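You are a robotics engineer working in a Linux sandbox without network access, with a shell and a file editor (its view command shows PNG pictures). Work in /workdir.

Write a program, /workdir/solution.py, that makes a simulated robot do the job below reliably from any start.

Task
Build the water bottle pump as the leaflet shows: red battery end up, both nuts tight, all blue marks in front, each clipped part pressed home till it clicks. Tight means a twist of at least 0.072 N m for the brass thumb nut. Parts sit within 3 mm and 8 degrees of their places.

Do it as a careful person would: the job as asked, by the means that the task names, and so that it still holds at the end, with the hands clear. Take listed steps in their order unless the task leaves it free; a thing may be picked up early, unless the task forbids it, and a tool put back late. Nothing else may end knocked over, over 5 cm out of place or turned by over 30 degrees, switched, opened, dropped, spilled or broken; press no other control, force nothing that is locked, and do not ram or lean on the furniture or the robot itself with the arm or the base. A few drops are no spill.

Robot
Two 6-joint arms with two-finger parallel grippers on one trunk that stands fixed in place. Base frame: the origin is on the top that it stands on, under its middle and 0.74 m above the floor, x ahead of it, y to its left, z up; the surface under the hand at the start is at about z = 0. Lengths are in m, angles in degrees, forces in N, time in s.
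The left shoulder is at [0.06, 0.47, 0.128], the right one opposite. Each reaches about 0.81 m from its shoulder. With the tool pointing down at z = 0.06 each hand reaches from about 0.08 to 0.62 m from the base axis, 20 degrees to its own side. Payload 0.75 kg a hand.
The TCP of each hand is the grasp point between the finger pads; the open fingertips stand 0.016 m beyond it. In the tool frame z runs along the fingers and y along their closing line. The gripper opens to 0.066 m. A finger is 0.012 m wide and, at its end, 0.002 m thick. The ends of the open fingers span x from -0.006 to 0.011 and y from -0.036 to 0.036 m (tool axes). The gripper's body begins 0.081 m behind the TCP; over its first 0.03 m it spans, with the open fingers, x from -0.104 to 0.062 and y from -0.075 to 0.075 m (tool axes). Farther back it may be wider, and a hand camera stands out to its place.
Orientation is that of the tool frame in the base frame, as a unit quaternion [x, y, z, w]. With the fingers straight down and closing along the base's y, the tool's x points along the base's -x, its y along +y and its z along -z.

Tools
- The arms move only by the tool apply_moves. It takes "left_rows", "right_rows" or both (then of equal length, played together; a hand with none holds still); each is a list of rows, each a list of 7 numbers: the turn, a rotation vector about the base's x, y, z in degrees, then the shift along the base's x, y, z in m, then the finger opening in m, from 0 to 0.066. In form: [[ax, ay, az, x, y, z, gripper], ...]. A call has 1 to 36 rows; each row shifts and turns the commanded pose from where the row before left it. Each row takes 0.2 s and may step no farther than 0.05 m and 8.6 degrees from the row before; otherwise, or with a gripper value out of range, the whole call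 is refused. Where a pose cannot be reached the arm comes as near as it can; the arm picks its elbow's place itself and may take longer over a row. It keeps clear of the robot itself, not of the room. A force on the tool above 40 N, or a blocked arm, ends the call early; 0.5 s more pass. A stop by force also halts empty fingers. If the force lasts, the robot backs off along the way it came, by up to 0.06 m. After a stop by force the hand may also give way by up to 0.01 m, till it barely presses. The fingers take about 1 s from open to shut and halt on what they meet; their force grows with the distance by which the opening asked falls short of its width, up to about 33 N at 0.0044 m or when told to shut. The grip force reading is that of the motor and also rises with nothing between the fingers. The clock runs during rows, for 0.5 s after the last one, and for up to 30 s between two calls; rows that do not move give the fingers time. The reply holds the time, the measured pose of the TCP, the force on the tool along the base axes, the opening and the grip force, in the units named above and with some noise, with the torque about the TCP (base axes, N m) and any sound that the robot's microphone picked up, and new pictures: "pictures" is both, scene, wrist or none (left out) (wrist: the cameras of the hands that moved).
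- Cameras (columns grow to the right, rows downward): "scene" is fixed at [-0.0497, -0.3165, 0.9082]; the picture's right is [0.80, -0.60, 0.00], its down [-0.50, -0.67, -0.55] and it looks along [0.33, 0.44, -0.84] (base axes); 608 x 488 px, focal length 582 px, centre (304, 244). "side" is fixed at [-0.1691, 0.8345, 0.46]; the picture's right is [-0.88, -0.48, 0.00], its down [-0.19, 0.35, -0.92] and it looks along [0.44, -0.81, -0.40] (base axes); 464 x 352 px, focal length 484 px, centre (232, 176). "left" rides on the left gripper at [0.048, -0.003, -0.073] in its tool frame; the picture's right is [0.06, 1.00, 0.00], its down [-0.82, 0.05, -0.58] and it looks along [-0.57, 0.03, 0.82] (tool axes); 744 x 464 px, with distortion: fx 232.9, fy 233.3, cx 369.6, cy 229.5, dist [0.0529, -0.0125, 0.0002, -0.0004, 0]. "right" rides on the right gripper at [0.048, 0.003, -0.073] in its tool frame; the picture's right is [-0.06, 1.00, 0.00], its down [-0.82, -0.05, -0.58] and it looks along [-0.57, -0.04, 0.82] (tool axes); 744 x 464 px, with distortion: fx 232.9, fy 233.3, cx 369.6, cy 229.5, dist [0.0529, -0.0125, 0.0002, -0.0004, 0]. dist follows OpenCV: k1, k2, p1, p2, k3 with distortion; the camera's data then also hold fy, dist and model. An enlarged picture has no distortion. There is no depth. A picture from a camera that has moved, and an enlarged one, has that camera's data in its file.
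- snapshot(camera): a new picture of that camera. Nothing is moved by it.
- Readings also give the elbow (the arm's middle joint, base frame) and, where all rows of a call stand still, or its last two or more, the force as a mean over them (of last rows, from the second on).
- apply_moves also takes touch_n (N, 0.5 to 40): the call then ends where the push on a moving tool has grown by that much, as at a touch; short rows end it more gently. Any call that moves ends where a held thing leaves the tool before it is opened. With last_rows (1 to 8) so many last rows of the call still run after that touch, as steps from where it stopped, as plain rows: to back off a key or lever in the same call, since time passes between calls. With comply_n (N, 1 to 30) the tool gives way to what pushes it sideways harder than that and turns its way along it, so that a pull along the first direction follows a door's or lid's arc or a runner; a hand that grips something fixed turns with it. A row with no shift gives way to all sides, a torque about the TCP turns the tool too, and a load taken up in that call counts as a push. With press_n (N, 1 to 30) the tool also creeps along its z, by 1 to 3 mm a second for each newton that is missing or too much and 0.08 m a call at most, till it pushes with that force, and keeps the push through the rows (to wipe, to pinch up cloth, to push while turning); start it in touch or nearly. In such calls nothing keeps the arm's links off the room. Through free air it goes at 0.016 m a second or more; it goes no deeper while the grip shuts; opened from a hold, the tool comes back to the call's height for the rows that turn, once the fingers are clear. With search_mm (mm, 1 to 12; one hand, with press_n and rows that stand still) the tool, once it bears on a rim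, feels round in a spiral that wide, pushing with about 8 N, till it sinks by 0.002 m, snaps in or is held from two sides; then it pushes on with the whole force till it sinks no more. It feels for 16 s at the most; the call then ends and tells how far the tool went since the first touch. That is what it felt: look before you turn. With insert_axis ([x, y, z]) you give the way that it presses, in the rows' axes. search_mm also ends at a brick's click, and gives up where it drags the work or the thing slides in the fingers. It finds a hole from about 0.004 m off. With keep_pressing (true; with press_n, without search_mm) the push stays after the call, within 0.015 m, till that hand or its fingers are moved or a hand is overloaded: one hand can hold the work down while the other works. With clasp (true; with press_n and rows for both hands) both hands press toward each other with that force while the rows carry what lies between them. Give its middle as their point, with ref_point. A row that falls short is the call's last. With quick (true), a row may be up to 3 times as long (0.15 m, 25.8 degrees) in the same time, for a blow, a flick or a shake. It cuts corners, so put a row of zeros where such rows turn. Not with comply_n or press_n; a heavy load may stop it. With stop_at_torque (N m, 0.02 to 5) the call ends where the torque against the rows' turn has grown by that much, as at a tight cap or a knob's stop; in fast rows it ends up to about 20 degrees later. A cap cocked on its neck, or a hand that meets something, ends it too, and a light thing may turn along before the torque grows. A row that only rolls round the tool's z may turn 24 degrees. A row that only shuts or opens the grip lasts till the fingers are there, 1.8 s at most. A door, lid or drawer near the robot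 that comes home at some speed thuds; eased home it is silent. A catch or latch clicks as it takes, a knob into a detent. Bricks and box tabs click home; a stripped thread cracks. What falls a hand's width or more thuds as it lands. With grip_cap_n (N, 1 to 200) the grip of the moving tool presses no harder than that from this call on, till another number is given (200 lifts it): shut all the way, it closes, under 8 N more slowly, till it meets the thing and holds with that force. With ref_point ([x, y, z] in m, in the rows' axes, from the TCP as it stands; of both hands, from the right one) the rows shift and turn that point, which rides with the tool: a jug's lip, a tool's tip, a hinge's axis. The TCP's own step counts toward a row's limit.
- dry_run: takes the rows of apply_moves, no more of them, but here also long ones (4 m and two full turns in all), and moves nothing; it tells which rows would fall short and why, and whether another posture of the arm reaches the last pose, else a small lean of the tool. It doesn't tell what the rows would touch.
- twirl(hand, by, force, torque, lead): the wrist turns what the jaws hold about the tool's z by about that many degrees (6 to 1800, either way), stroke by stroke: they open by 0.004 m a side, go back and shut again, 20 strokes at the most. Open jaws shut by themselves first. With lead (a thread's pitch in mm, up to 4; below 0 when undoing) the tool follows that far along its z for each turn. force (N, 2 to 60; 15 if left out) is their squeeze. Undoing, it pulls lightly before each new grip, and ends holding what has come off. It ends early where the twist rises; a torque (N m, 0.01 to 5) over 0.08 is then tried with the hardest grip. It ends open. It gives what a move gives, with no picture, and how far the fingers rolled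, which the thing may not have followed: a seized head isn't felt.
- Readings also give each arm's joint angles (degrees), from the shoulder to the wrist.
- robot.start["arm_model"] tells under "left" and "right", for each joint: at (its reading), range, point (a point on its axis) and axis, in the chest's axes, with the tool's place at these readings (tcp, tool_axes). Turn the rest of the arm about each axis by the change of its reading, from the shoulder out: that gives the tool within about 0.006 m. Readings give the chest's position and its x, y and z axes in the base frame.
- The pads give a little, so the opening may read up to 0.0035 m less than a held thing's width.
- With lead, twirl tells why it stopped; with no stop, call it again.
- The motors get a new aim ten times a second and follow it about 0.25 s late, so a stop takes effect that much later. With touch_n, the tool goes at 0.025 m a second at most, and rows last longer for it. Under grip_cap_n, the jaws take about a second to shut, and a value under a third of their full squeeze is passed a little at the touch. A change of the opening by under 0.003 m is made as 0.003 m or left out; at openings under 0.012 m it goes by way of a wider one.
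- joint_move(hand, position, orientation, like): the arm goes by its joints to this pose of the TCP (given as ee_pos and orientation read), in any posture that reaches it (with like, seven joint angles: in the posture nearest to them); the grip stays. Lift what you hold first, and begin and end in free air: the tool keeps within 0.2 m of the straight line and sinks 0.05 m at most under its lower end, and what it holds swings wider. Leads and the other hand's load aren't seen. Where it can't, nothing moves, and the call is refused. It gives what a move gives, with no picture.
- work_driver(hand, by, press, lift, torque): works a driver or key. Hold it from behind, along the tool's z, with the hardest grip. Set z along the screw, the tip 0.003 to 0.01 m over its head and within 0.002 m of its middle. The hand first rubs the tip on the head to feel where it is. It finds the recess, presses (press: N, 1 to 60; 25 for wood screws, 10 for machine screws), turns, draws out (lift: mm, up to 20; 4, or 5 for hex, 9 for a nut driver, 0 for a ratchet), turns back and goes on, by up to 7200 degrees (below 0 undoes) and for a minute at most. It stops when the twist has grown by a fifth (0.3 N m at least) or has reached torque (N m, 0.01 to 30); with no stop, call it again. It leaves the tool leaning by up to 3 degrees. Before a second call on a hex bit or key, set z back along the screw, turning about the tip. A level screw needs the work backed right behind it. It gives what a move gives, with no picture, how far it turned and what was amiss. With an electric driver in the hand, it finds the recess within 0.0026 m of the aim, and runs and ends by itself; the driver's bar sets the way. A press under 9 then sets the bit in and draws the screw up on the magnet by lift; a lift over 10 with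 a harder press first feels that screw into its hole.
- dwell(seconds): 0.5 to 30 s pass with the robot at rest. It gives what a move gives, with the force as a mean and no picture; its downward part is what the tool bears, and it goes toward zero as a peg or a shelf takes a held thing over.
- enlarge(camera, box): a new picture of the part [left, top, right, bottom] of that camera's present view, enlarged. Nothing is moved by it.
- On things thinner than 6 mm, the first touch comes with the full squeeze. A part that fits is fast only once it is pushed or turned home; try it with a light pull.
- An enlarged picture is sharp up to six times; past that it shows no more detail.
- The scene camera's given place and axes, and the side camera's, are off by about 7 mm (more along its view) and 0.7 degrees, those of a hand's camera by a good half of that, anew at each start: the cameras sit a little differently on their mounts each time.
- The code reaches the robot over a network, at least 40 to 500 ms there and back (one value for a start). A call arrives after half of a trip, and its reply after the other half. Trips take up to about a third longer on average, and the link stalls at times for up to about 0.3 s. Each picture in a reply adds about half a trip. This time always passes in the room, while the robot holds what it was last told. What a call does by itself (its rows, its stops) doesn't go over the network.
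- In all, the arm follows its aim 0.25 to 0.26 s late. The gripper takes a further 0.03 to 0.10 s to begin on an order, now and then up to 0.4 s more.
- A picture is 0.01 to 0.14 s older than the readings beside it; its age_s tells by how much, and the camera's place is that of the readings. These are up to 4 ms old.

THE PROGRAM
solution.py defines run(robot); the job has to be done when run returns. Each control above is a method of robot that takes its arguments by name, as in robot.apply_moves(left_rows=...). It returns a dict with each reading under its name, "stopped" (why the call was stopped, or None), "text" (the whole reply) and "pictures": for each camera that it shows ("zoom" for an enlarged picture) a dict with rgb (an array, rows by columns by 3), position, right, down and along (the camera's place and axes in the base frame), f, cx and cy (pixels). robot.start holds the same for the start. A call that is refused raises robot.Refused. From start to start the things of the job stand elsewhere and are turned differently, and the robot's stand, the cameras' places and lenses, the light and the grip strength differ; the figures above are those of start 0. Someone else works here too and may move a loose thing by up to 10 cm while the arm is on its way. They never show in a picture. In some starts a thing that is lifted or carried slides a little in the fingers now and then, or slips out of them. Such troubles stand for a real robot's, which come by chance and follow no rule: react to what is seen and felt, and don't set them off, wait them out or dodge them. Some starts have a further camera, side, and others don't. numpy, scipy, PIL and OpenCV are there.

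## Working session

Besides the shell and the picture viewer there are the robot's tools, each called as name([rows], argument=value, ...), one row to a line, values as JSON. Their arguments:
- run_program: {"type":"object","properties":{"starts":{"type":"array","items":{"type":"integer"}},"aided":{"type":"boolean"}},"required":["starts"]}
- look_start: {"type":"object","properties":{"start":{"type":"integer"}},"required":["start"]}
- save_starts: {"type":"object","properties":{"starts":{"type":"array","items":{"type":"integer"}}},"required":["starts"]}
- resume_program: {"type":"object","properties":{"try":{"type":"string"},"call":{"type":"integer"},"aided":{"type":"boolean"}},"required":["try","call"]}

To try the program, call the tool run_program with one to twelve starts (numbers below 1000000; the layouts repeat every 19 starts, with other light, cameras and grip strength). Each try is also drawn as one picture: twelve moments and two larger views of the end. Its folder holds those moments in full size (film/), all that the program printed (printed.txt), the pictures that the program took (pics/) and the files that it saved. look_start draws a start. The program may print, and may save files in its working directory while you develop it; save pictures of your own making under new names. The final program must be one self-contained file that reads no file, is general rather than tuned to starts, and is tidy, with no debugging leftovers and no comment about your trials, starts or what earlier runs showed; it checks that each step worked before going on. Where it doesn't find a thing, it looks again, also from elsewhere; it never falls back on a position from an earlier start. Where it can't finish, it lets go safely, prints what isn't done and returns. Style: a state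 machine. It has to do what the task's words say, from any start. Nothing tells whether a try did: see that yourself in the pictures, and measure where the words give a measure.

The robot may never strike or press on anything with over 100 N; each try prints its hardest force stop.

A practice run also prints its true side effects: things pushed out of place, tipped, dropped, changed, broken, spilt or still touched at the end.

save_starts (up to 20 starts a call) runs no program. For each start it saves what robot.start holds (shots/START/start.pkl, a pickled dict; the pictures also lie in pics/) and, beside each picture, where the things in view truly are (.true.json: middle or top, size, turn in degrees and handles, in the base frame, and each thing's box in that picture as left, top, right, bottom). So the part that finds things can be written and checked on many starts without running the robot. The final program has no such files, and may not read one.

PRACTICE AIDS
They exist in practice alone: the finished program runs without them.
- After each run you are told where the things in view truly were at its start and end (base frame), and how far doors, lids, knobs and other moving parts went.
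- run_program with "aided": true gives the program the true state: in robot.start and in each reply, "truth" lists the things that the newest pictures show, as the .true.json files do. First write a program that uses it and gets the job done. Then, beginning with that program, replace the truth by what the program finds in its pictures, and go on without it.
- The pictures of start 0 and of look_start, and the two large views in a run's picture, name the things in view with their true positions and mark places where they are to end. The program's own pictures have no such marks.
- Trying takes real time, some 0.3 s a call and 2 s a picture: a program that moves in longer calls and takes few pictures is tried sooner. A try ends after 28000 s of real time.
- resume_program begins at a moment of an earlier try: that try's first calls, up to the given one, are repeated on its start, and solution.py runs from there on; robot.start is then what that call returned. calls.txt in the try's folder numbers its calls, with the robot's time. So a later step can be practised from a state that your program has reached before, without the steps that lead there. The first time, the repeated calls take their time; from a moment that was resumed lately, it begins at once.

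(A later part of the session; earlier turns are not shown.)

```bash
cd /workdir && cat src/c_tkinds.py && cat src/g_find.py
```

```text
FINGERTIP = np.array([2.5, 0, 15.7]) * MM
DOWN = np.diag([-1.0, 1.0, -1.0])


@dataclass(eq=False)
class Grasp:
    """The tool's pose in a part's frame; only a `final` grasp will do for fitting the part."""
    T: np.ndarray
    width: float
    cost: float
    final: bool

    @property
    def is_pinch(self):
        return self.width < 5.5 * MM


def grasps(point, width, bites, pitches, facings=(0,), final=True, offset=2, axis=EZ, cost=0.0):
    """Grasps of a point (mm) on an axis that the fingertips pass by each bite, pitched either way about the closing line."""
    return [Grasp(pose(swing(EZ, axis), np.array(point) * MM) @ turn(EZ, facing) @ turn(EY, pitch) @ pose(DOWN)
                  @ shift(-offset * MM, 0, bite * MM - FINGERTIP[2]), width * MM, cost + 0.25 * rank, final)
            for rank, bite in enumerate(bites) for facing in facings for pitch in sorted({*pitches, *np.negative(pitches)})]


def pinches(*settings):
    """Grasps of the shell's wall at its round sides, each by its pitch and the fingertips' x and depth (mm).

    They go only so deep that the inner finger, which widens toward its root, stays clear of the rim."""
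    return [Grasp(way_round @ shift(0, 44.5 * MM, SHELL.high[2]) @ turn(EZ, facing) @ shift(x * MM, 0, -depth * MM)
                  @ turn(EY, pitch) @ pose(DOWN) @ shift(*-FINGERTIP), 5 * MM, 0.12 * rank, False)
            for rank, (pitch, x, depth) in enumerate(settings) for facing in (0, 180) for way_round in SHELL_TURNS]


@dataclass(eq=False)
class Kind:
    """What there is to know of a kind of part.

    `cue` is the paint that gives it away (None: only its edges do), `tilts` are the ways in which it may be found,
    `rests` those in which it may be put down, and `entry` is how far above its seat (mm) it first meets the pump.
    A part that clips in has `pushes`, the ways of setting the fingertips on it.
    Some parts can be `passed` from hand to hand."""
    shape: Shape
    cue: str
    tilts: tuple
    rests: tuple
    entry: float
    grasps: list
    pushes: list = ()
    round: bool = True
    passed: bool = False


def pushes(height, opening, facings=(0,)):
    return grasps((0, 0, height), opening, (0,), (0, 10), facings, offset=2.5)


def asides(heights, width, bites, ends=None):
    """Grasps for turning a round part over or getting it out of a corner: at each height, or else by its ends."""
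    choices = [grasp for rank, height in enumerate(heights)
               for grasp in grasps((0, 0, height), width, bites, TURNING, final=False, cost=0.3 * (rank > 0))]
    if ends:
        choices += grasps((0, 0, np.mean(ends)), np.ptp(ends), (2, -2), (0,), (0, 180), final=False, axis=EY, cost=0.3)
    return choices


FLATS, BROADSIDES = (90, 270), (0, 15, 35, 145, 165, 180, 195, 215, 325, 345)
UPRIGHT, TURNING = (0, 15, 30, 45), (40, 50, 70, 90, 110, 130, 140, 165)
KINDS = dict(
    valve=Kind(VALVE, "red", (0, 25, 90, 180), (0, 90), 6.1, grasps((0, 0, 9.5), 15, (3,), UPRIGHT) + asides((6,), 15, (3,))),
    battery=Kind(BATTERY, "red", (0, 90, 180), (0, 90), 14,
                 grasps((0, 0, 54), 17.8, (7, 3.5), UPRIGHT) + asides((32, 16, 48), 17.8, (4,))),
    head=Kind(HEAD, "cream", (0, 25, 90, 155, 180), (0, 90), 8.5,
              grasps((0, 0, 13), 26, (7, 4), UPRIGHT) + asides((11,), 26, (7, 3), (0, 22.1)), pushes(22.1, 16)),
    motor=Kind(MOTOR, None, (0, 90, 180), (90,), 5.4,
               grasps((0, 0, 26), 24, (7, 4), UPRIGHT) + asides((22, 13, 31), 24, (6, 3), (0, 38.8)), pushes(38.8, 13)),
    spacer=Kind(SPACER, None, (0, 90), (0, 90), 77,
                grasps((0, 0, 57), 11.9, (7, 3), (0, 15, 30)) + asides((45, 22), 11.9, (3.5, 2))),
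    circuit=Kind(CIRCUIT, "green", (0,), (0,), 10,
                 grasps((0, 0, 0.8), 40.1, (7, 0.5), (0, 15), FLATS)
                 + grasps((0, 0, 6), 13.8, (3,), (0, 20), (0, 180), final=False), round=False),
    nut=Kind(NUT, "brass", (0, 90), (0,), 8.5,
             grasps((0, 0, 6), 14.5, (4,), (0,), offset=0) + grasps((0, 0, 6.5), 14.5, (3, 1.5), (0, 20, 40, 50), final=False)),
    shell=Kind(SHELL, "dark", (0, -90), (0, 180), 85,
               grasps((0, 0, 82), 57, (7,), UPRIGHT, FLATS) + grasps((0, 0, 14), 57, (7,), (135, 150), FLATS, final=False)
               + pinches((-40, 7.5, 7.4), (30, -7, 6.7), (-46, 7.9, 5.3), (38, -7.6, 4), (-54, 9.5, 3), (46, -9.8, 2.4)),
               pushes(94.4, 64, (56, 124, 236, 304)), round=False, passed=True),
    lid=Kind(LID, "dark", (0, 180), (0,), 5.9, grasps((0, 0, 12), 57, (2.5,), (0, 15, 30), FLATS), pushes(18, 34, FLATS),
             round=False),
    spout=Kind(SPOUT, None, (0, 90, -90, 130, -130), (90, -90), 7,
               grasps((0, 0, 31), 6.9, (4,), (0, 15, 30), (90,)) + grasps((0, 0, 31), 6.9, (4,), (0, 15, 30), (270,), cost=0.3)
               + grasps((0, 0, 32), 6.9, (4,), (45,), FLATS)
               + grasps((0, 0, 13), 14.7, (4.5, 3), (90, 105, 120), BROADSIDES, final=False)
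               + grasps((0, 38, 46.3), 6.9, (3.5, 1.8), (45, 65, 85, 125), BROADSIDES, final=False, axis=SPOUT_ARM),
               grasps((0, 0, 30), 6.9, (4,), (0,), FLATS, offset=0), round=False, passed=True),
    ring=Kind(RING, "sky", (0, 25, 90), (0,), 8.3, grasps((0, 0, 5), 32, (3, 1.8), UPRIGHT)),
    key=Kind(KEY, None, (0, 30, 90, 180), (0,), 5.5, grasps((0, 0, 10), 23.5, (2.5, 1.5), UPRIGHT), pushes(14, 13)))

# The leaflet's steps: each part and its seat in the base's frame.
STEPS = [("valve", 11, 41), ("battery", -15.5, 40.1), ("head", 11, 46.5), ("motor", 11, 63.2), ("spacer", 34, 39.95),
         ("spacer", -34, 39.95), ("circuit", 0, 107.4), ("nut", 34, 109), ("nut", -34, 109), ("shell", 0, 33.95),
         ("lid", 0, 122.45), ("spout", 26, 141.45), ("ring", -16, 140.45), ("key", -16, 143.25)]


@dataclass(eq=False)
class Part(Body):
    """A part of the kit; its pose is None while it is not known."""
    name: str
    seat: np.ndarray
    pushed: int = 0
    strokes: int = 0
    secured: bool = False
    fitted: bool = False
    mark_seen: bool = False

    @property
    def kind(self):
        return KINDS[self.name]


# ---------------------------------------------------------------------------
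# Finding loose parts
# ---------------------------------------------------------------------------

# The cues in the order of search, each with the size of its spots.
CUES = {"green": 0.04, "red": 0.015, "sky": 0.03, "brass": 0.014, "cream": 0.024, "dark": 0.056, None: 0.024}
WORK_AREA = Hulls(lofted((-9, -330, 185, -480, 375), (25, -330, 185, -480, 375)))
CLUTTER_POINTS = [Hulls(zone).points for zone in CLUTTER]
STANDS = [points[points[:, 2] < 0.12] for points in (Hulls(zone).points for zone in TRUNK)]


def floor_height(frame, point):
    """The height of the board or, beside it, of the table."""
    return frame[2, 3] - BOARD_TOP * (BOARD.distance(apply(inv(frame), [point]) * [1, 1, 0])[0] > 1 * MM)


def floor_scale(view, frame):
    """Pixels per metre on the board in the middle of a view."""
    return view.f * view.ray(complex(*view.clear.shape[::-1]) / 2)[2] / (frame[2, 3] - view.eye[2])


def silhouette(view, bodies, margin):
    """A mask of the bodies, wider by so many pixels."""
    mask = np.zeros_like(view.clear)
    for body in bodies:
        for solid in body.shape.solids:
            corners = apply(solid.at, solid.rims[0]) if solid.rims.size else solid.box
            cv2.fillConvexPoly(mask, view.outline(apply(body.T, corners)), 1)
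    return cv2.dilate(mask, np.ones((3 + 2 * int(margin),) * 2))


def unexplained(view, cue, frame, known):
    """How much each pixel of the work area shows of a paint or, without one, of edges, apart from the known bodies."""
    free, scale = np.zeros_like(view.clear), floor_scale(view, frame)
    cv2.fillConvexPoly(free, view.outline(apply(frame, WORK_AREA.points)), 1)
    for points in [apply(frame, zone) for zone in CLUTTER_POINTS] + STANDS:
        cv2.fillConvexPoly(free, view.outline(points), 0)
    free *= cv2.erode(view.clear, np.ones((7, 7))) * (1 - silhouette(view, known[1:], 1.5 * MM * scale))
    if cue:
        return free * likeness(log_colour(cv2.blur(view.rgb, (3, 3))) - view.grey, cue).astype(np.float32)
    rims = apply(frame @ BOARD.solids[0].at, BOARD.solids[0].rims[0]).reshape(2, -1, 3)
    cv2.polylines(free, [view.outline(rim) for rim in rims], True, 0, 4 + int(1.5 * MM * scale))
    return cv2.dilate(free * (norm(view.levels[0]) > 0.6), np.ones((1 + int(1.2 * MM * scale),) * 2))


def clues(marks, size):
    """Strengths and pixels of the spots, about so many pixels wide, where the marks are densest."""
    density, found = cv2.GaussianBlur(marks[::2, ::2], (0, 0), 0.19 * size), []
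    while len(found) < 5 and density.max() > 0.2:
        row, column = np.unravel_index(density.argmax(), density.shape)
        found.append((density.max(), 2 * complex(column, row)))
        cv2.circle(density, (int(column), int(row)), int(0.6 * size), 0, -1)
    return found


def explained_share(view, marks, pixel, body):
    """How much of the patch of marks at a pixel a body accounts for."""
    scale = view.scale(body.middle)
    labels = cv2.connectedComponents(np.uint8(cv2.GaussianBlur(marks, (0, 0), 4 * MM * scale) > 0.17))[1]
    patch = marks * (labels == labels[int(pixel.imag), int(pixel.real)])
    return (patch * silhouette(view, [body], 2 * MM * scale)).sum() / (patch.sum() + 1)


def placings(kind, frame, view, ray):
    """Scores and poses of ways in which the kind could lie with its telling paint on the ray."""
    shape = kind.shape
    anchors = [shape.points[shape.paints == kind.cue].mean(0)] if kind.cue else [
        part.mean(0) for part in np.array_split(shape.points, int(1 + shape.radius / 0.02))]
    reach = 4 * MM + (0.45 if kind.cue in (None, "dark") else 0.25) * shape.radius
    for tilt in kind.tilts:
        yaws = 1 if kind.round and tilt % 180 == 0 else int(np.clip(shape.radius / 0.0012, 12, 36))
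        for yaw in np.arange(yaws) * 360 / yaws:
            edges = None
            for anchor in anchors:
                T = turn(EZ, yaw) @ turn(EY, tilt) @ shift(*-anchor)
                height, place = -apply(T, shape.hull)[:, 2].min(), frame[:3, 3]
                for _ in range(2):
                    place = view.eye + ray * (floor_height(frame, place) + height - view.eye[2]) / ray[2]
                T = shift(*place) @ T
                if edges is None:
                    edges, origin = visible_edges(view, [Body(shape, T)], most=80, border=300), T[:3, 3]
                if edges.shape[1] > 8:
                    for score, move in best_shifts(view, edges[0] + T[:3, 3] - origin, edges[1], reach):
                        yield score * edges.shape[1] ** 0.2, shift(*(move - ray * move[2] / ray[2])) @ T


def fit_part(views, shape, T, spread, reach, others, **options):
    """Fit a part about its middle; the score tells how well both its edges and its paints match."""
    middle = shift(*shape.middle)
    fit = fit_bodies(views, [Body(shape, T)], T @ middle, spread, reach, others, **options)
    fit.T = fit.T @ inv(middle)
    fit.score *= paint_match(views, Body(shape, fit.T), others) ** 0.7
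    return fit


def ranged(views, shape, T, ray):
    """T moved along a ray to where the views agree with it best."""
    steps, scores = np.arange(-0.022, 0.012, 0.001), 0
    for view in views:
        points, tangents = visible_edges(view, [Body(shape, T)], most=110, border=300)
        if len(points):
            edges = view.blurred(0.5 * MM * view.scale(T[:3, 3]))
            scores += response(edges, *view.trace(points + steps[:, None, None] * ray, tangents)).mean(1)
    return shift(*steps[np.argmax(scores - 2 * np.abs(steps))] * ray) @ T


def merit(fit):
    """A fit's worth beside fits of other shapes or poses: the more edges it explains, the better."""
    return fit.score * (fit.count / fit.views) ** 0.25


def recognise(views, kind, frame, known, ray):
    """The best fit of the kind to what the first view shows along the ray; the other views have to agree."""
    shape, view = kind.shape, views[0]
    starts = sorted(placings(kind, frame, view, ray), key=lambda start: -start[0])[:16]
    starts.sort(key=lambda start: -start[0] * (0.2 + paint_match([view], Body(shape, start[1]))))
    best = Fit(None, 0.0, 0, None)
    for _, T in starts[:6]:
        middle = apply(T, shape.middle)
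        seconds = [other for other in views[1:] if other.shows(ball(middle, 0.4 * shape.radius)).all()][:2]
        near = [body for body in known[1:] if any(in_line(body, other.eye, middle, shape.radius) for other in (view, *seconds))]
        fit = fit_part([view], shape, T, spread_of(7, [6, 6, 4]), 0.15 * shape.radius, near, tries=2, guesses=12)
        if seconds and fit.score > 0.6 * best.score + 0.1:
            T = ranged(seconds, shape, fit.T, unit(middle - view.eye))
            fit = fit_part([view, *seconds], shape, T, spread_of(10, 6), 0, near)
        best = max(best, fit, key=merit)
    return best


def settled(views, shape, fit, others):
    """The fit again, but level, if the part as good as lies or stands level."""
    up = fit.T[2, :3]
    level = unit(up * (np.abs(up) > 0.12))
    if shape is SPOUT or angle(up, level) < 1e-3:
        return fit
    T = shift(*apply(fit.T, shape.middle)) @ pose(fit.T[:3, :3] @ swing(level, up)) @ shift(*-shape.middle)
    again = fit_part(views, shape, T, spread_of([0.02, 0.02, 2], 1), 0, others)
    return again if again.score > 0.93 * fit.score else fit


def in_line(body, eye, target, radius):
    """Whether a body may hide some of a ball round the target."""
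    ray = unit(target - eye)
    along = np.clip((body.middle - eye) @ ray, 0, norm(target - eye))
    return norm(body.middle - eye - along * ray) < body.shape.radius + radius


TILES = [(x, y, 0) for y, way in ((0.26, 1), (0, -1), (-0.26, 1)) for x in (-0.19, -0.04, 0.11)[::way]]
SLANTS = [EZ, *(rot(EZ * way * DEG) @ unit(np.array([-0.5, 0, 1])) for way in (0, 120, 240))]


class Scout(Cell):
    """A cell that can find its parts."""

    def nearest_arm(self, target):
        return min(self.arms, key=lambda arm: norm(target - arm.chain.shoulder))

    def look(self, arm, target, radius, distance, cost, leans=STEEP):
        """A view of a ball round the target; `cost` rates the camera's attitudes and its directions from the target."""
        self.park(self.other(arm))
        obstacles = self.obstacles(arm=arm)
        for farther in (0, 0.04, 0.1):
            poses, q = self.viewpoints(arm, target, distance + farther, leans)
            costs = cost(poses[:, :3, :3], unit((poses @ arm.calibration.mount)[:, :3, 3] - target))
            q = q[np.argsort(costs + 0.15 * np.abs(q - arm.q).max(1))[:150]]
            if self.travel(arm, (goal for goal in q if obstacles.arm_gap(arm, goal) > 0.012), must=farther == 0.1):
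                return arm.view(ball(target, radius))

    def overlook(self, target, slant=EZ):
        """A wide view of the table round the target."""
        return self.look(self.nearest_arm(target), target, 0.105, 0.38,
                         lambda R, ways: 2 * norm(ways - slant) - 0.7 * np.abs(R[:, 1, 1]))

    def is_doubted(self, place):
        return any(norm(place - old) < 0.02 for old in self.doubted)

    def identify(self, views, choosy=True):
        """Give the missing parts the poses that best explain spots in the views; if `choosy`, not at doubted places."""
        keep(views, "identify", [(p.name, p.T) for p in self.parts], self.frame)
        for cue, size in CUES.items():
            tried = []
            while len(tried) < 12 and (missing := {part.name: part for part in self.missing() if part.kind.cue == cue}):
                known = self.bodies()
                marks = {view: unexplained(view, cue, self.frame, known) for view in views}
                spots = [(strength * view.centrality(pixel), view, pixel) for view in views
                         for strength, pixel in clues(marks[view], size * floor_scale(view, self.frame))
                         if not any(view is old and abs(pixel - old_pixel) < 25 for old, old_pixel in tried)]
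                if not spots:
                    break
                _, view, pixel = max(spots, key=lambda spot: spot[0])
                tried.append((view, pixel))
                ordered, rated = sorted(views, key=lambda other: other is not view), []
                for part in missing.values():
                    fit = recognise(ordered, part.kind, self.frame, known, view.ray(pixel))
                    if fit.score > 0.2 and not (choosy and fit.score < 0.55 and self.is_doubted(apply(fit.T, part.shape.middle))):
                        share = explained_share(view, marks[view], pixel, Body(part.shape, fit.T))
                        trace("identify", part.name, fit.score, fit.views, share, fit.T[:3, 3] / MM)
                        fit.score *= 0.6 + 0.4 * share
                        rated.append((merit(fit) * (1 + share), fit, part))
                if rated:
                    _, fit, part = max(rated, key=lambda rating: rating[0])
                    if fit.score > 0.32:
                        trace("identified", part.name)
                        part.T, part.mark_seen = fit.T, False

    def missing(self):
        return [part for part in self.parts if part.T is None]

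    def survey(self):
        self.identify([self.overlook(apply(self.frame, tile)) for tile in TILES])
        self.fence(CLUTTER)

    def search(self, part, focus):
        """Look for a missing part, from the focus outward and then again from other sides."""
        tiles = sorted(apply(self.frame, TILES), key=lambda tile: norm(tile - focus))
        for slant in SLANTS:
            for target in [focus * [1, 1, 0], *tiles]:
                self.identify([self.overlook(target, slant)], choosy=slant is SLANTS[0])
                if part.T is not None:
                    return
        raise Trouble(f"the {part.name} is nowhere to be seen")

    def screens(self, arm, without):
        """What may hide things from an arm's camera."""
        return [self.other(arm).hand, *(body for body in self.bodies()[1:] if body not in without)]

    def close_ups(self, arm, body, target, radius, steep=True):
        """Two views, from well apart, of a ball round the target, with as little as may be hiding the body."""
        leans, slope = (STEEP, 0.83) if steep else (SHALLOW, 0.45)
        screens = [other for other in self.screens(arm, [body]) if norm(other.middle - body.middle) < other.shape.radius + 0.1]
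        points = apply(body.T, body.shape.hull[::len(body.shape.hull) // 9])
        views = []

        def cost(R, ways):
            eyes, spots = np.repeat(target + 0.25 * ways, len(points), axis=0), np.tile(points, (len(ways), 1))
            hidden = np.zeros(len(spots), bool)
            for screen in screens:
                hidden |= screen.hides(spots, eyes)
            return (3 * hidden.reshape(len(ways), -1).mean(1) + 1.5 * np.abs(ways[:, 2] - slope)
                    + sum(2.2 * np.maximum(0.83 - norm(np.cross(ways, unit(view.eye - target))), 0) for view in views))

        for _ in range(2):
            views.append(self.look(arm, target, radius, 0.11 + 1.6 * radius, cost, leans))
        return views

    def inspect(self, part):
        """Measure a loose part's pose closely, anew if it is off the pictures' middle; seek it if it is not there at all."""
        others = self.bodies([part])
        for _ in range(3):
            middle, arm = part.middle, self.nearest_arm(part.middle)
            views = self.close_ups(arm, part, middle, part.shape.radius + 0.012)
            fits = [fit_part(views, part.shape, part.T, spread_of(10, 4), 6 * MM, others[1:], guesses=12),
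                    *(recognise(views[::way], part.kind, self.frame, others, unit(middle - views[::way][0].eye)) for way in (1, -1))]
            fit = settled(views, part.shape, max(fits, key=lambda fit: merit(fit) * fit.views ** 0.25), others[1:])
            trace("inspect", part.name, fit.score, np.array([f.score for f in fits]), (apply(fit.T, part.shape.middle) - middle) / MM, fit.T[2, :3])
            keep(views, "inspect", part.name, fit.T)
            if fit.score < (0.28 if self.is_doubted(middle) else 0.4):
                part.T, self.doubted = None, [*self.doubted, middle]
                self.search(part, middle)
                raise Trouble(f"the {part.name} was not where it was expected")
            part.T = fit.T
            if fit.views == 2 and norm(part.middle - middle) < 0.015:
                break
        if part.name == "shell":
            self.find_mark(arm, part, views)

    def find_mark(self, arm, part, views):
        """The shell looks the same four ways round but for its blue mark, which may be out of sight."""
        sides, part.mark_seen = [side for side in (part.T, part.T @ turn(EZ, 180)) if side[2, 0] < 0.5], False
        for aside, side in itertools.product((0, 40, -40), sides):
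            outward = -side[:3, 0]
            face = part.middle + SHELL.high[0] * outward
            view = max(views, key=lambda view: unit(view.eye - face) @ outward)
            if aside or unit(view.eye - face) @ outward < 0.3:
                slant = unit(rot(EZ * aside * DEG) @ outward + EZ)
                view = self.look(arm, face, 0.07, 0.25, lambda R, ways: 2 * norm(ways - slant))
            for T in (side, side @ SHELL_TURNS[1]):
                blue = likeness(view.colours(apply(T, SHELL_MARK)), "blue").mean()
                trace("mark", blue, unit(view.eye - face) @ outward)
                keep([view], "mark", part.name, T)
                if blue > 0.3:
                    part.T, part.mark_seen = T, True
                    return
            if len(sides) == 1:
                return
```

```bash
cd /workdir && cat src/h_plan.py && cat src/i_handle.py
```

```text
# ---------------------------------------------------------------------------
# Planning: which hand takes a part how, and where it has to be put down on the way
# ---------------------------------------------------------------------------

STANDOFF, HEADROOM = 0.032, 0.014
SPINS = np.array([turn(EZ, spin) for spin in range(0, 360, 15)])
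MEETINGS = np.vstack([shift(*spot) @ attitudes(0, 20, 40, 65, 90)[k::2] @ pose(DOWN)
                      for k, spot in enumerate([(0.27, 0.03, 0.28), (0.3, 0.12, 0.31)])])
SHOVE_STEP = 0.012
HERE, SEAT = 0, 1


def tilts(tools):
    return np.arccos(np.clip(-tools[..., 2, 2], -1, 1)) / (45 * DEG)


def posture_costs(arm, tools):
    """What speaks against tool poses: their tilt, a lack of room for the joints, and snags that the arm has had there."""
    lowest = (tools[..., 2, :3] @ np.vstack(PALM).T).min(-1) + tools[..., 2, 3]
    room = np.zeros_like(lowest)
    possible = (lowest > 4 * MM) & (tilts(tools) < 1.6)
    if possible.any():
        room[possible] = arm.joints(tools[possible])[1]
    costs = 0.3 * tilts(tools) ** 2 + np.exp(-np.abs(room) / (9 * DEG))
    for snag in arm.snags:
        apart = (((tools - snag) / [0.5, 0.5, 0.5, 0.06]) ** 2).sum(-2)
        costs += 0.6 * np.exp(-apart.sum(-1)) + 0.2 * np.exp(-apart[..., 3])
    return np.where(room > 3 * DEG, costs, np.inf)


def hands_gap(given, taken):
    """The room between a hand that holds a part and the hand that comes to take it."""
    giver = Body(hand_hulls(round(given.width / MM + 8)), given.T)
    takers = [Body(hand_hulls(round(taken.width / MM + 14)), taken.T @ shift(z=-back)) for back in (0, 0.015, 0.03)]
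    return min(one.distance(apply(other.T, other.shape.points)).min()
               for taker in takers for one, other in itertools.permutations((giver, taker)))


@dataclass
class Touch:
    """A hand on a part whose pose is T, and how wide the hand opens there."""
    arm: Arm
    grasp: Grasp
    T: np.ndarray
    at_seat: bool = False
    in_air: bool = False
    opening: float = 0.0

    @property
    def tool(self):
        return self.T @ self.grasp.T


class Planner:
    """The cheapest chain of grasps from where a part is to its seat; room is only checked along promising chains.

    Costs are kept for each station (a pose of the part), pair (an arm with a grasp) and spin (a symmetry of the part)."""

    REGRASP = 0.9

    def __init__(self, cell, part, seat):
        self.cell, self.part, self.obstacles = cell, part, cell.obstacles([part])
        # A shell whose mark has not been seen has to be put down and looked at on the way.
        self.unsure = part.name == "shell" and not part.mark_seen
        holder = next((arm for arm in cell.arms if arm.part is part), None)
        grounded = [holder.load.T if holder else part.T, seat, *self.rests([turn(EY, tilt) for tilt in part.kind.rests])]
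        meetings = MEETINGS @ shift(*-part.shape.middle) if part.kind.passed and not self.unsure else ()
        self.stations = np.array([*grounded, *meetings])
        self.in_air = np.arange(len(self.stations)) >= len(grounded)
        self.spins = SPINS if part.kind.round else SHELL_TURNS[:1 + self.unsure]
        self.grasps = ([replace(holder.grasp, T=inv(holder.hold), cost=0)] if holder else []) + part.kind.grasps
        self.pairs = list(itertools.product(cell.arms, self.grasps))
        self.takers = np.flatnonzero([grasp.final for _, grasp in self.pairs])
        self.clashes = np.array([[0 if giver is not taker and taken.final and not given.final else np.inf
                                  for taker, taken in self.pairs] for giver, given in self.pairs])
        self.costs, self.checked = self.rough_costs(np.arange(len(self.stations))), {}
        if holder:
            held = cell.arms.index(holder) * len(self.grasps)
            self.costs[HERE], self.costs[:, len(self.grasps) - held] = np.inf, np.inf
            self.costs[HERE, held, 0], self.checked[HERE, held, 0] = 0, None

    def rests(self, ways_up):
        """Poses in which the part could be put down, each of some ways up, at a few free spots."""
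        frame, shape, spots = self.cell.frame, self.part.shape, []
        grid = apply(frame, level_grid((-0.21, 0.08), (-0.24, 0.25), 0.015))
        gaps = norm((grid[:, None] - self.obstacles.cells)[..., :2]).min(1)
        stretch = np.max([norm((grid - arm.chain.shoulder)[:, :2]) for arm in self.cell.arms], axis=0)
        for spot in grid[np.argsort(0.4 * stretch - np.minimum(gaps, shape.radius + 0.04) + 0.3 * np.abs(grid[:, 0] - 0.25))]:
            heights = {floor_height(frame, point) for point in ball(spot, 0.5 * shape.radius + 0.008)}
            if len(heights) == 1 and all(norm(spot - other) > 0.06 for other in spots):
                spots.append(np.r_[spot[:2], heights.pop()])
            if len(spots) == 7:
                break
        for way_up in ways_up:
            for yaw in range(0, 1 if self.part.kind.round and way_up[2, 2] == 1 else 360, 20):
                T = turn(EZ, yaw) @ way_up @ shift(*-shape.middle)
                T = shift(z=-apply(T, shape.hull)[:, 2].min()) @ T
                yield from (shift(*spot) @ T for spot in spots)

    def laying(self, arm):
        """A touch at which the part that an arm holds comes down on a free spot, as flat as the hand can lay it."""
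        shape, ways_up = self.part.shape, {}
        for T in attitudes(0, 15, 30, 45, 60) @ pose(arm.hold[:3, :3]):
            ways_up.setdefault(tuple(T[2, :3].round(2)), T)
        for T in self.rests(sorted(ways_up.values(), key=lambda T: ((shape.middle - shape.hull) @ T[2, :3]).max())):
            touch = Touch(arm, self.grasps[0], T)
            if posture_costs(arm, touch.tool[None])[0] < 1 and self.is_free(T) and self.extra_cost(touch) < 1:
                return touch
        raise Trouble(f"there is no room to lay the {self.part.name} down")

    def rough_costs(self, stations):
        """The costs at some stations before the room round the hand is checked."""
        holds, costs, final, pinch = map(np.array, zip(*((grasp.T, grasp.cost, grasp.final, grasp.is_pinch) for grasp in self.grasps)))
        tools = self.stations[stations, None, None] @ self.spins @ holds[:, None]
        barred = (np.outer(stations == SEAT, ~final) | np.outer(stations == HERE, final & self.unsure)
                  | np.outer(self.in_air[stations], pinch))
        costs = np.where(barred, np.inf, costs)[..., None] + (stations == SEAT)[:, None, None] * tilts(tools) ** 2
        return np.hstack([costs + posture_costs(arm, tools) for arm in self.cell.arms])

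    def extra_cost(self, touch):
        """What the lack of room round a touch adds to its cost; this also chooses its opening."""
        arm, tool, obstacles = touch.arm, touch.tool, self.obstacles
        back, up = (0.02, HEADROOM + self.part.kind.entry * MM) if touch.at_seat else (STANDOFF, STANDOFF)
        if touch.at_seat and arm.part and touch.grasp is self.grasps[0]:
            tool, up = shift(z=2.5 * MM) @ tool, up - 2.5 * MM
        way = np.array([shift(z=2 * MM) @ tool, *(T for t in (0.5, 1) for T in (tool @ shift(z=-t * back), shift(z=t * up) @ tool))])
        q, room = arm.joints(way)
        if room.min() < 2 * DEG or obstacles.forearm_gap(arm, q[0]) < 0:
            return np.inf
        best = np.inf
        for margin in np.array([3] if touch.at_seat else [7, 4.5, 2.5]) * MM:
            opening = float(np.clip(touch.grasp.width + 2 * margin, 0.013, WIDE_OPEN))
            margin = (opening - touch.grasp.width) / 2
            if 2 * np.exp(-margin / (2 * MM)) < best and obstacles.hand_gap(tool, opening, MM) > 0:
                gaps = np.array([obstacles.hand_gap(T, opening, 0.012) for T in way])
                cost = 2 * np.exp(-min(margin, gaps[0] + MM, *gaps[1:]) / (2 * MM)) + 0.2 * np.exp(-gaps / (5 * MM)).sum()
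                if gaps.min() > 0.7 * MM and cost < best:
                    best, touch.opening = cost, opening
        return max(0, best - (0.5 if touch.at_seat else 0.15))

    def is_free(self, T):
        return self.obstacles.body_gap(Body(self.part.shape, shift(z=4 * MM) @ T), 4 * MM) > 2.5 * MM

    def check(self, station, pair, spin):
        touch = Touch(*self.pairs[pair], self.stations[station] @ self.spins[spin], station == SEAT, self.in_air[station])
        self.checked[station, pair, spin] = touch
        if station > SEAT and not self.is_free(touch.T):
            self.costs[station] = np.inf
        else:
            self.costs[station, pair, spin] += self.extra_cost(touch)

    def cheapest(self):
        """The cost of the cheapest chain, and the stations and pairs along it."""
        edges = self.costs.min(2)
        meetings = self.in_air & np.isfinite(edges[:, self.takers] + edges[SEAT, self.takers]).any(1)
        passing = ((edges + edges[SEAT])[meetings][:, None, self.takers] + self.clashes[:, self.takers]).min(2)
        to_go, steps = edges[SEAT], []
        for _ in range(3):
            offers = edges + np.where(self.in_air[:, None], edges[SEAT], to_go)
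            via = edges + offers.min(1)[:, None] + self.REGRASP
            via[meetings] = edges[meetings] + passing + self.REGRASP
            via[HERE], via[SEAT] = np.inf, edges[SEAT]
            to_go = via.min(0)
            steps.insert(0, (via, offers))
        pair = (edges[HERE] + to_go).argmin()
        cost, chain = edges[HERE, pair] + to_go[pair], [(HERE, pair)]
        for via, offers in steps:
            station = via[:, pair].argmin()
            if station == SEAT:
                break
            chain.append((station, pair))
            pair = (offers[station] + (self.clashes[pair] if self.in_air[station] else 0)).argmin()
            chain.append((station, pair))
        return cost, chain + [(SEAT, pair)]

    def plan(self):
        """The touches along the cheapest way, taking hold and letting go in turn; none if there is no way."""
        while True:
            cost, chain = self.cheapest()
            if np.isinf(cost):
                trace("plan", self.part.name, cost)
                return []
            keys = [(station, pair, self.costs[station, pair].argmin()) for station, pair in chain]
            unchecked = [key for key in keys if key not in self.checked]
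            passing = tuple(pair for station, pair in chain if self.in_air[station])
            if passing and hands_gap(*(self.pairs[pair][1] for pair in passing)) < 4.5 * MM:
                self.clashes[passing] = np.inf
            elif not unchecked:
                trace("plan", self.part.name, cost, *(describe(self.checked[key]) for key in keys))
                return [self.checked[key] for key in keys]
            for key in unchecked:
                self.check(*key)

    def taking_cost(self, T, limit):
        """The least cost, up to a limit, of taking the part from a pose."""
        self.stations[HERE] = T
        costs = self.rough_costs(np.array([HERE]))[0]
        for pair, spin in zip(*np.unravel_index(costs.argsort(None), costs.shape)):
            if costs[pair, spin] < limit:
                limit = min(limit, costs[pair, spin] + self.extra_cost(Touch(*self.pairs[pair], T @ self.spins[spin])))
        return limit

    def pusher(self, contact, move):
        """A touch behind a point of the part from which the fingertips can push that point by a move, or None."""
        start, points, way = self.part.T, apply(self.part.T, self.part.shape.points), unit(move)
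        tools = shift(*contact) @ STEEP[STEEP[:, :3, 2] @ way > -0.1] @ shift(*-FINGERTIP)
        moves = np.array([shift(*mark * way) for mark in np.linspace(norm(move), -0.02, 5)])
        choices = [(cost, arm, tool) for arm in self.cell.arms
                   for cost, tool in zip(posture_costs(arm, moves[:, None] @ tools).max(0), tools) if cost < 1]
        for _, arm, tool in sorted(choices, key=lambda choice: choice[0] - choice[2][:3, 2] @ way + 0.5 * abs(choice[2][:3, 1] @ way)):
            touches = [Touch(arm, Grasp(inv(start) @ tool, 0, 0, False), move @ start) for move in moves]
            if all(self.extra_cost(touch) < 1.2 for touch in touches):
                if Body(hand_hulls(14), touches[-1].tool).distance(points).min() > 4 * MM:
                    return touches[-1]
        return None

    def pushed(self, way, aside):
        """The point of contact, its move and the part's pose, step by step, for a push that may pass `aside` of its middle."""
        T, points = self.part.T, apply(self.part.T, self.part.shape.points)
        levers = points - points.mean(0)
        lever = levers[np.argmin(levers @ way + 3 * norm(np.cross(levers, way) - aside * EZ) + (levers[:, 2] < -MM))]
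        contact, inertia = points.mean(0) + lever * [1, 1, 0.75], (levers[:, :2] ** 2).mean() + norm(lever[:2]) ** 2
        berth = min(self.cell.base.distance(points).min() - 2 * MM, 0.02)
        for length in np.arange(1, 10) * SHOVE_STEP:
            spin = rot(EZ * SHOVE_STEP * np.cross(lever, way)[2] / inertia * (aside != 0))
            T = shift(*contact + length * way) @ pose(spin) @ shift(*-contact - (length - SHOVE_STEP) * way) @ T
            lever = spin @ lever
            if not self.is_free(T) or self.cell.base.distance(apply(T, self.part.shape.hull)).min() < berth:
                return
            yield contact, length * way, T

    def shove(self):
        """The touch, the move and the new pose for pushing a low part to where it is much easier to take, or None."""
        start, shape, found = self.part.T, self.part.shape, None
        *width, height = np.ptp(apply(start, shape.hull), axis=0)
        best = self.taking_cost(start, 4) - 1.2 if height < max(width) else 0
        level = unit(max(start[:3, 1:3].T * [1, 1, 0], key=norm))
        for aside, slant, quarter in itertools.product((0, -0.45, 0.45), (0, -18, 18, -36, 36), range(4)):
            for contact, move, T in self.pushed(rot(EZ * (90 * quarter + slant) * DEG) @ level, aside * shape.radius):
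                drop = np.ptp([floor_height(self.cell.frame, point) for point in (self.part.middle, *ball(apply(T, shape.middle), 0.01))])
                effort = 6 * norm(move) + 0.01 * abs(slant) + 60 * drop
                if effort < best and (cost := effort + self.taking_cost(T, best - effort)) < best - 0.01:
                    if touch := self.pusher(contact, move + 5 * MM * unit(move)):
                        best, found = cost, (touch, move + 5 * MM * unit(move), T)
        if found:
            trace("shove", self.part.name, best, found[1] / MM, twist_between(start, found[2])[2] / DEG, describe(found[0]))
        return found


# ---------------------------------------------------------------------------
# Handling: taking parts up and putting them down
# ---------------------------------------------------------------------------

# By their odds: how far a part may have turned (degrees) and moved (mm) in the fingers, and how far (mm) it is sought.
SLIDES = {1.2: (3, 0.6, 3), 1.15: (0.3, 1.5, 4), 1: (8, 3, 8)}


class Handler(Scout):
    def clear_distance(self, arm, tool, way, least):
        """How far the tool has to go from a pose along a way to be well clear of things, as far as the arm reaches."""
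        obstacles, distances = self.obstacles([arm.part], arm), np.r_[least / 2, least + np.arange(0, 0.1, 0.008)]
        joints, room = arm.joints(np.array([shift(*distance * way) @ tool for distance in distances]))
        distances = distances[np.minimum.accumulate(room) > 0]
        gaps = np.array([obstacles.arm_gap(arm, q) for q in joints[:len(distances)]])
        gaps = np.minimum.accumulate((gaps - 0.08 * distances)[::-1])[::-1] + 0.08 * distances
        return max(zip(np.minimum(gaps, 8 * MM) - 0.03 * distances - (distances < least), distances), default=(0, 0))[1]

    def close_in(self, arm, tool, way, least, stop):
        """Travel to where the hand is clear before a pose, and go on along the way till `stop` is left."""
        self.park(self.other(arm))
        distance = self.clear_distance(arm, tool, -way, least)
        self.travel(arm, [arm.joints(shift(*-distance * way) @ tool)[0]])
        stops = np.linspace(max(distance - 0.008, stop), stop, 1 + max(0, int((distance - stop + 0.006) / 0.018)))
        arm.approach(tool, way, stops / MM)

    def back_off(self, arm, way, least):
        arm.slide(self.clear_distance(arm, arm.T, way, least) * way, free=False)

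    def take(self, part, touch):
        """Grip a part, after a last look whether it is still there, and lift it or have the other hand let go."""
        arm, giver, grasp, part.T = touch.arm, self.other(touch.arm), touch.grasp, touch.T
        arm.opening, way = touch.opening, touch.tool[:3, 2]
        self.close_in(arm, touch.tool, way, STANDOFF, 0.024)
        view = arm.view(ball(part.middle, part.shape.radius + 6 * MM))
        fit = fit_part([view], part.shape, part.T, spread_of(0.3, 0.4), 2 * MM, self.screens(arm, [part]))
        trace("last look", part.name, fit.score, fit.count, twist_between(part.T, fit.T) / UNITS)
        keep([view], "last", part.name, fit.T)
        if fit.score > 0.3:
            part.T = fit.T
        elif fit.count > 25:
            raise Trouble(f"the {part.name} has been moved")
        goal = part.T @ grasp.T
        arm.approach(goal, way, [15, 9, 4, 0])
        for _ in range(3):
            if (apply(goal, FINGERTIP) - apply(arm.T, FINGERTIP)) @ way > 0.8 * MM:
                arm.approach(goal, way, [-0.4])
        arm.relax()
        arm.grip(0)
        trace("gripped", arm.width / MM, grasp.width / MM, arm.reply[arm.name + "_grip_force"])
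        if arm.width < 0.5 * MM or abs(arm.width - grasp.width + MM) > 3.2 * MM:
            arm.grip(touch.opening)
            self.back_off(arm, -way, 0.02)
            raise Trouble(f"the fingers missed the {part.name}")
        # The closing fingers centre the part and square it up; the rest of the hand's offset stays.
        offset = twist_between(shift(*FINGERTIP), inv(arm.T) @ goal @ shift(*FINGERTIP)) * [0, 1, 0, 1, 0, 1]
        arm.part, arm.grasp = part, grasp
        arm.hold = nudged(shift(*FINGERTIP), offset) @ shift(*-FINGERTIP) @ inv(grasp.T)
        if giver.part:
            self.let_go(giver)
        else:
            self.back_off(arm, EZ, 0.02)
        self.measure_hold(arm)

    def measure_hold(self, arm, views=()):
        """Find how the part sits in the fingers, where it may have slid.

        Views of the other hand have the last word, except on a nut, which the fingers mostly hide from them."""
        part = arm.part
        if arm.width < 0.5 * MM:
            raise Trouble(f"the {part.name} has slipped out of the fingers")
        own = arm.view(ball(arm.load.middle, part.shape.radius + 7 * MM))
        askew, lever = 5 if arm.grasp.is_pinch else 1, arm.load.middle - apply(arm.T, FINGERTIP - 4 * MM * EZ)
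        fits = [fit_part([own], part.shape, arm.load.T, spread_of([askew, turned, askew / 2], [moved, 0.3, moved], arm.T[:3, :3], lever),
                         reach * MM, [], guesses=4 * reach) for turned, moved, reach in SLIDES.values()]
        merits, seconds = np.array([odds * merit(fit) for odds, fit in zip(SLIDES, fits)]), fits
        if views:
            screens = self.screens(self.other(arm), [])
            seconds = [max((fit_part(views[::way], part.shape, fit.T, spread_of(1.5, 1.2), 5 * MM, screens, guesses=6) for way in (1, -1)),
                           key=merit) for fit in fits]
            merits *= [merit(fit) for fit in seconds]
        first, second = fits[merits.argmax()], seconds[merits.argmax()]
        T = nudged(first.T, twist_between(first.T, second.T) * (0.4 if part.name == "nut" else 1))
        trace("gauge" if views else "hold", part.name, merits / merits[0], second.score, second.count, twist_between(arm.hold, inv(arm.T) @ T) / UNITS, arm.width / MM)
        keep([*views, own], "gauge" if views else "hold", part.name, T)
        arm.hold = inv(arm.T) @ T

    def let_go(self, arm):
        """Open the fingers so that they have as much room inside as outside, and draw the hand back."""
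        obstacles, way = self.obstacles([arm.part], arm), [arm.T @ shift(z=-back * MM) for back in (4, 12, 24)]

        def merit_of(opening):
            gap = min(obstacles.hand_gap(T, opening, 0.01) for T in way)
            return min(gap, (opening - arm.width) / 2) + 0.1 * opening

        arm.relax()
        arm.grip(max(np.clip(arm.width + np.array([6, 9, 13, 20]) * MM, 0.013, WIDE_OPEN), key=merit_of))
        if arm.part:
            arm.part.T, arm.part = arm.load.T, None
        self.back_off(arm, -arm.T[:3, 2], 0.02)

    def sink(self, arm, point, place):
        """Lower a point of the tool toward a place till it bears on something; tell how far above the place that is."""
        step, free = 4 * MM, None
        while True:
            miss = place - apply(arm.T, point)
            arm.slide(-step * EZ, 0.03, np.r_[0, 0, 0, miss[:2], 0], point, free=False)
            height = apply(arm.T, point)[2] - place[2]
            advance = -miss[2] - height
            free = arm.force[2] if free is None else free
            trace("  sink", step / MM, (apply(arm.T, point) - place) / MM, arm.force, arm.heard)
            if height < -2.5 * MM or arm.force[2] > free + 8 or advance < 1.2 * MM and step > 6 * MM:
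                return height
            step = 6.5 * MM if advance < 1.2 * MM else np.clip(min(1.5 * advance, height), 4 * MM, 9 * MM)

    def put_down(self, touch):
        arm = touch.arm
        self.close_in(arm, touch.tool, -EZ, 0.02, 0.012)
        self.measure_hold(arm)
        goal = touch.T @ inv(arm.hold)
        arm.approach(goal, -EZ, [8, 5, 2])
        self.sink(arm, FINGERTIP, apply(goal, FINGERTIP))
        self.let_go(arm)

    def shove(self, part, touch, move, T):
        arm, start = touch.arm, part.T
        arm.opening = touch.opening
        self.close_in(arm, touch.tool, touch.tool[:3, 2], STANDOFF, 0)
        part.T = T
        arm.approach(shift(*move) @ start @ touch.grasp.T, unit(move), np.linspace(norm(move) / MM, 0, 2 + int(norm(move) / 0.02)))
        self.back_off(arm, -arm.T[:3, 2], 0.02)

    def hand_over(self, given, taken):
        giver, part = given.arm, given.arm.part
        self.park(taken.arm)
        self.travel(giver, [giver.joints(given.tool)[0]])
        self.measure_hold(giver, self.close_ups(taken.arm, giver.load, giver.load.middle, part.shape.radius + 0.012, steep=False))
        taken.T = giver.load.T
        self.take(part, taken)
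```

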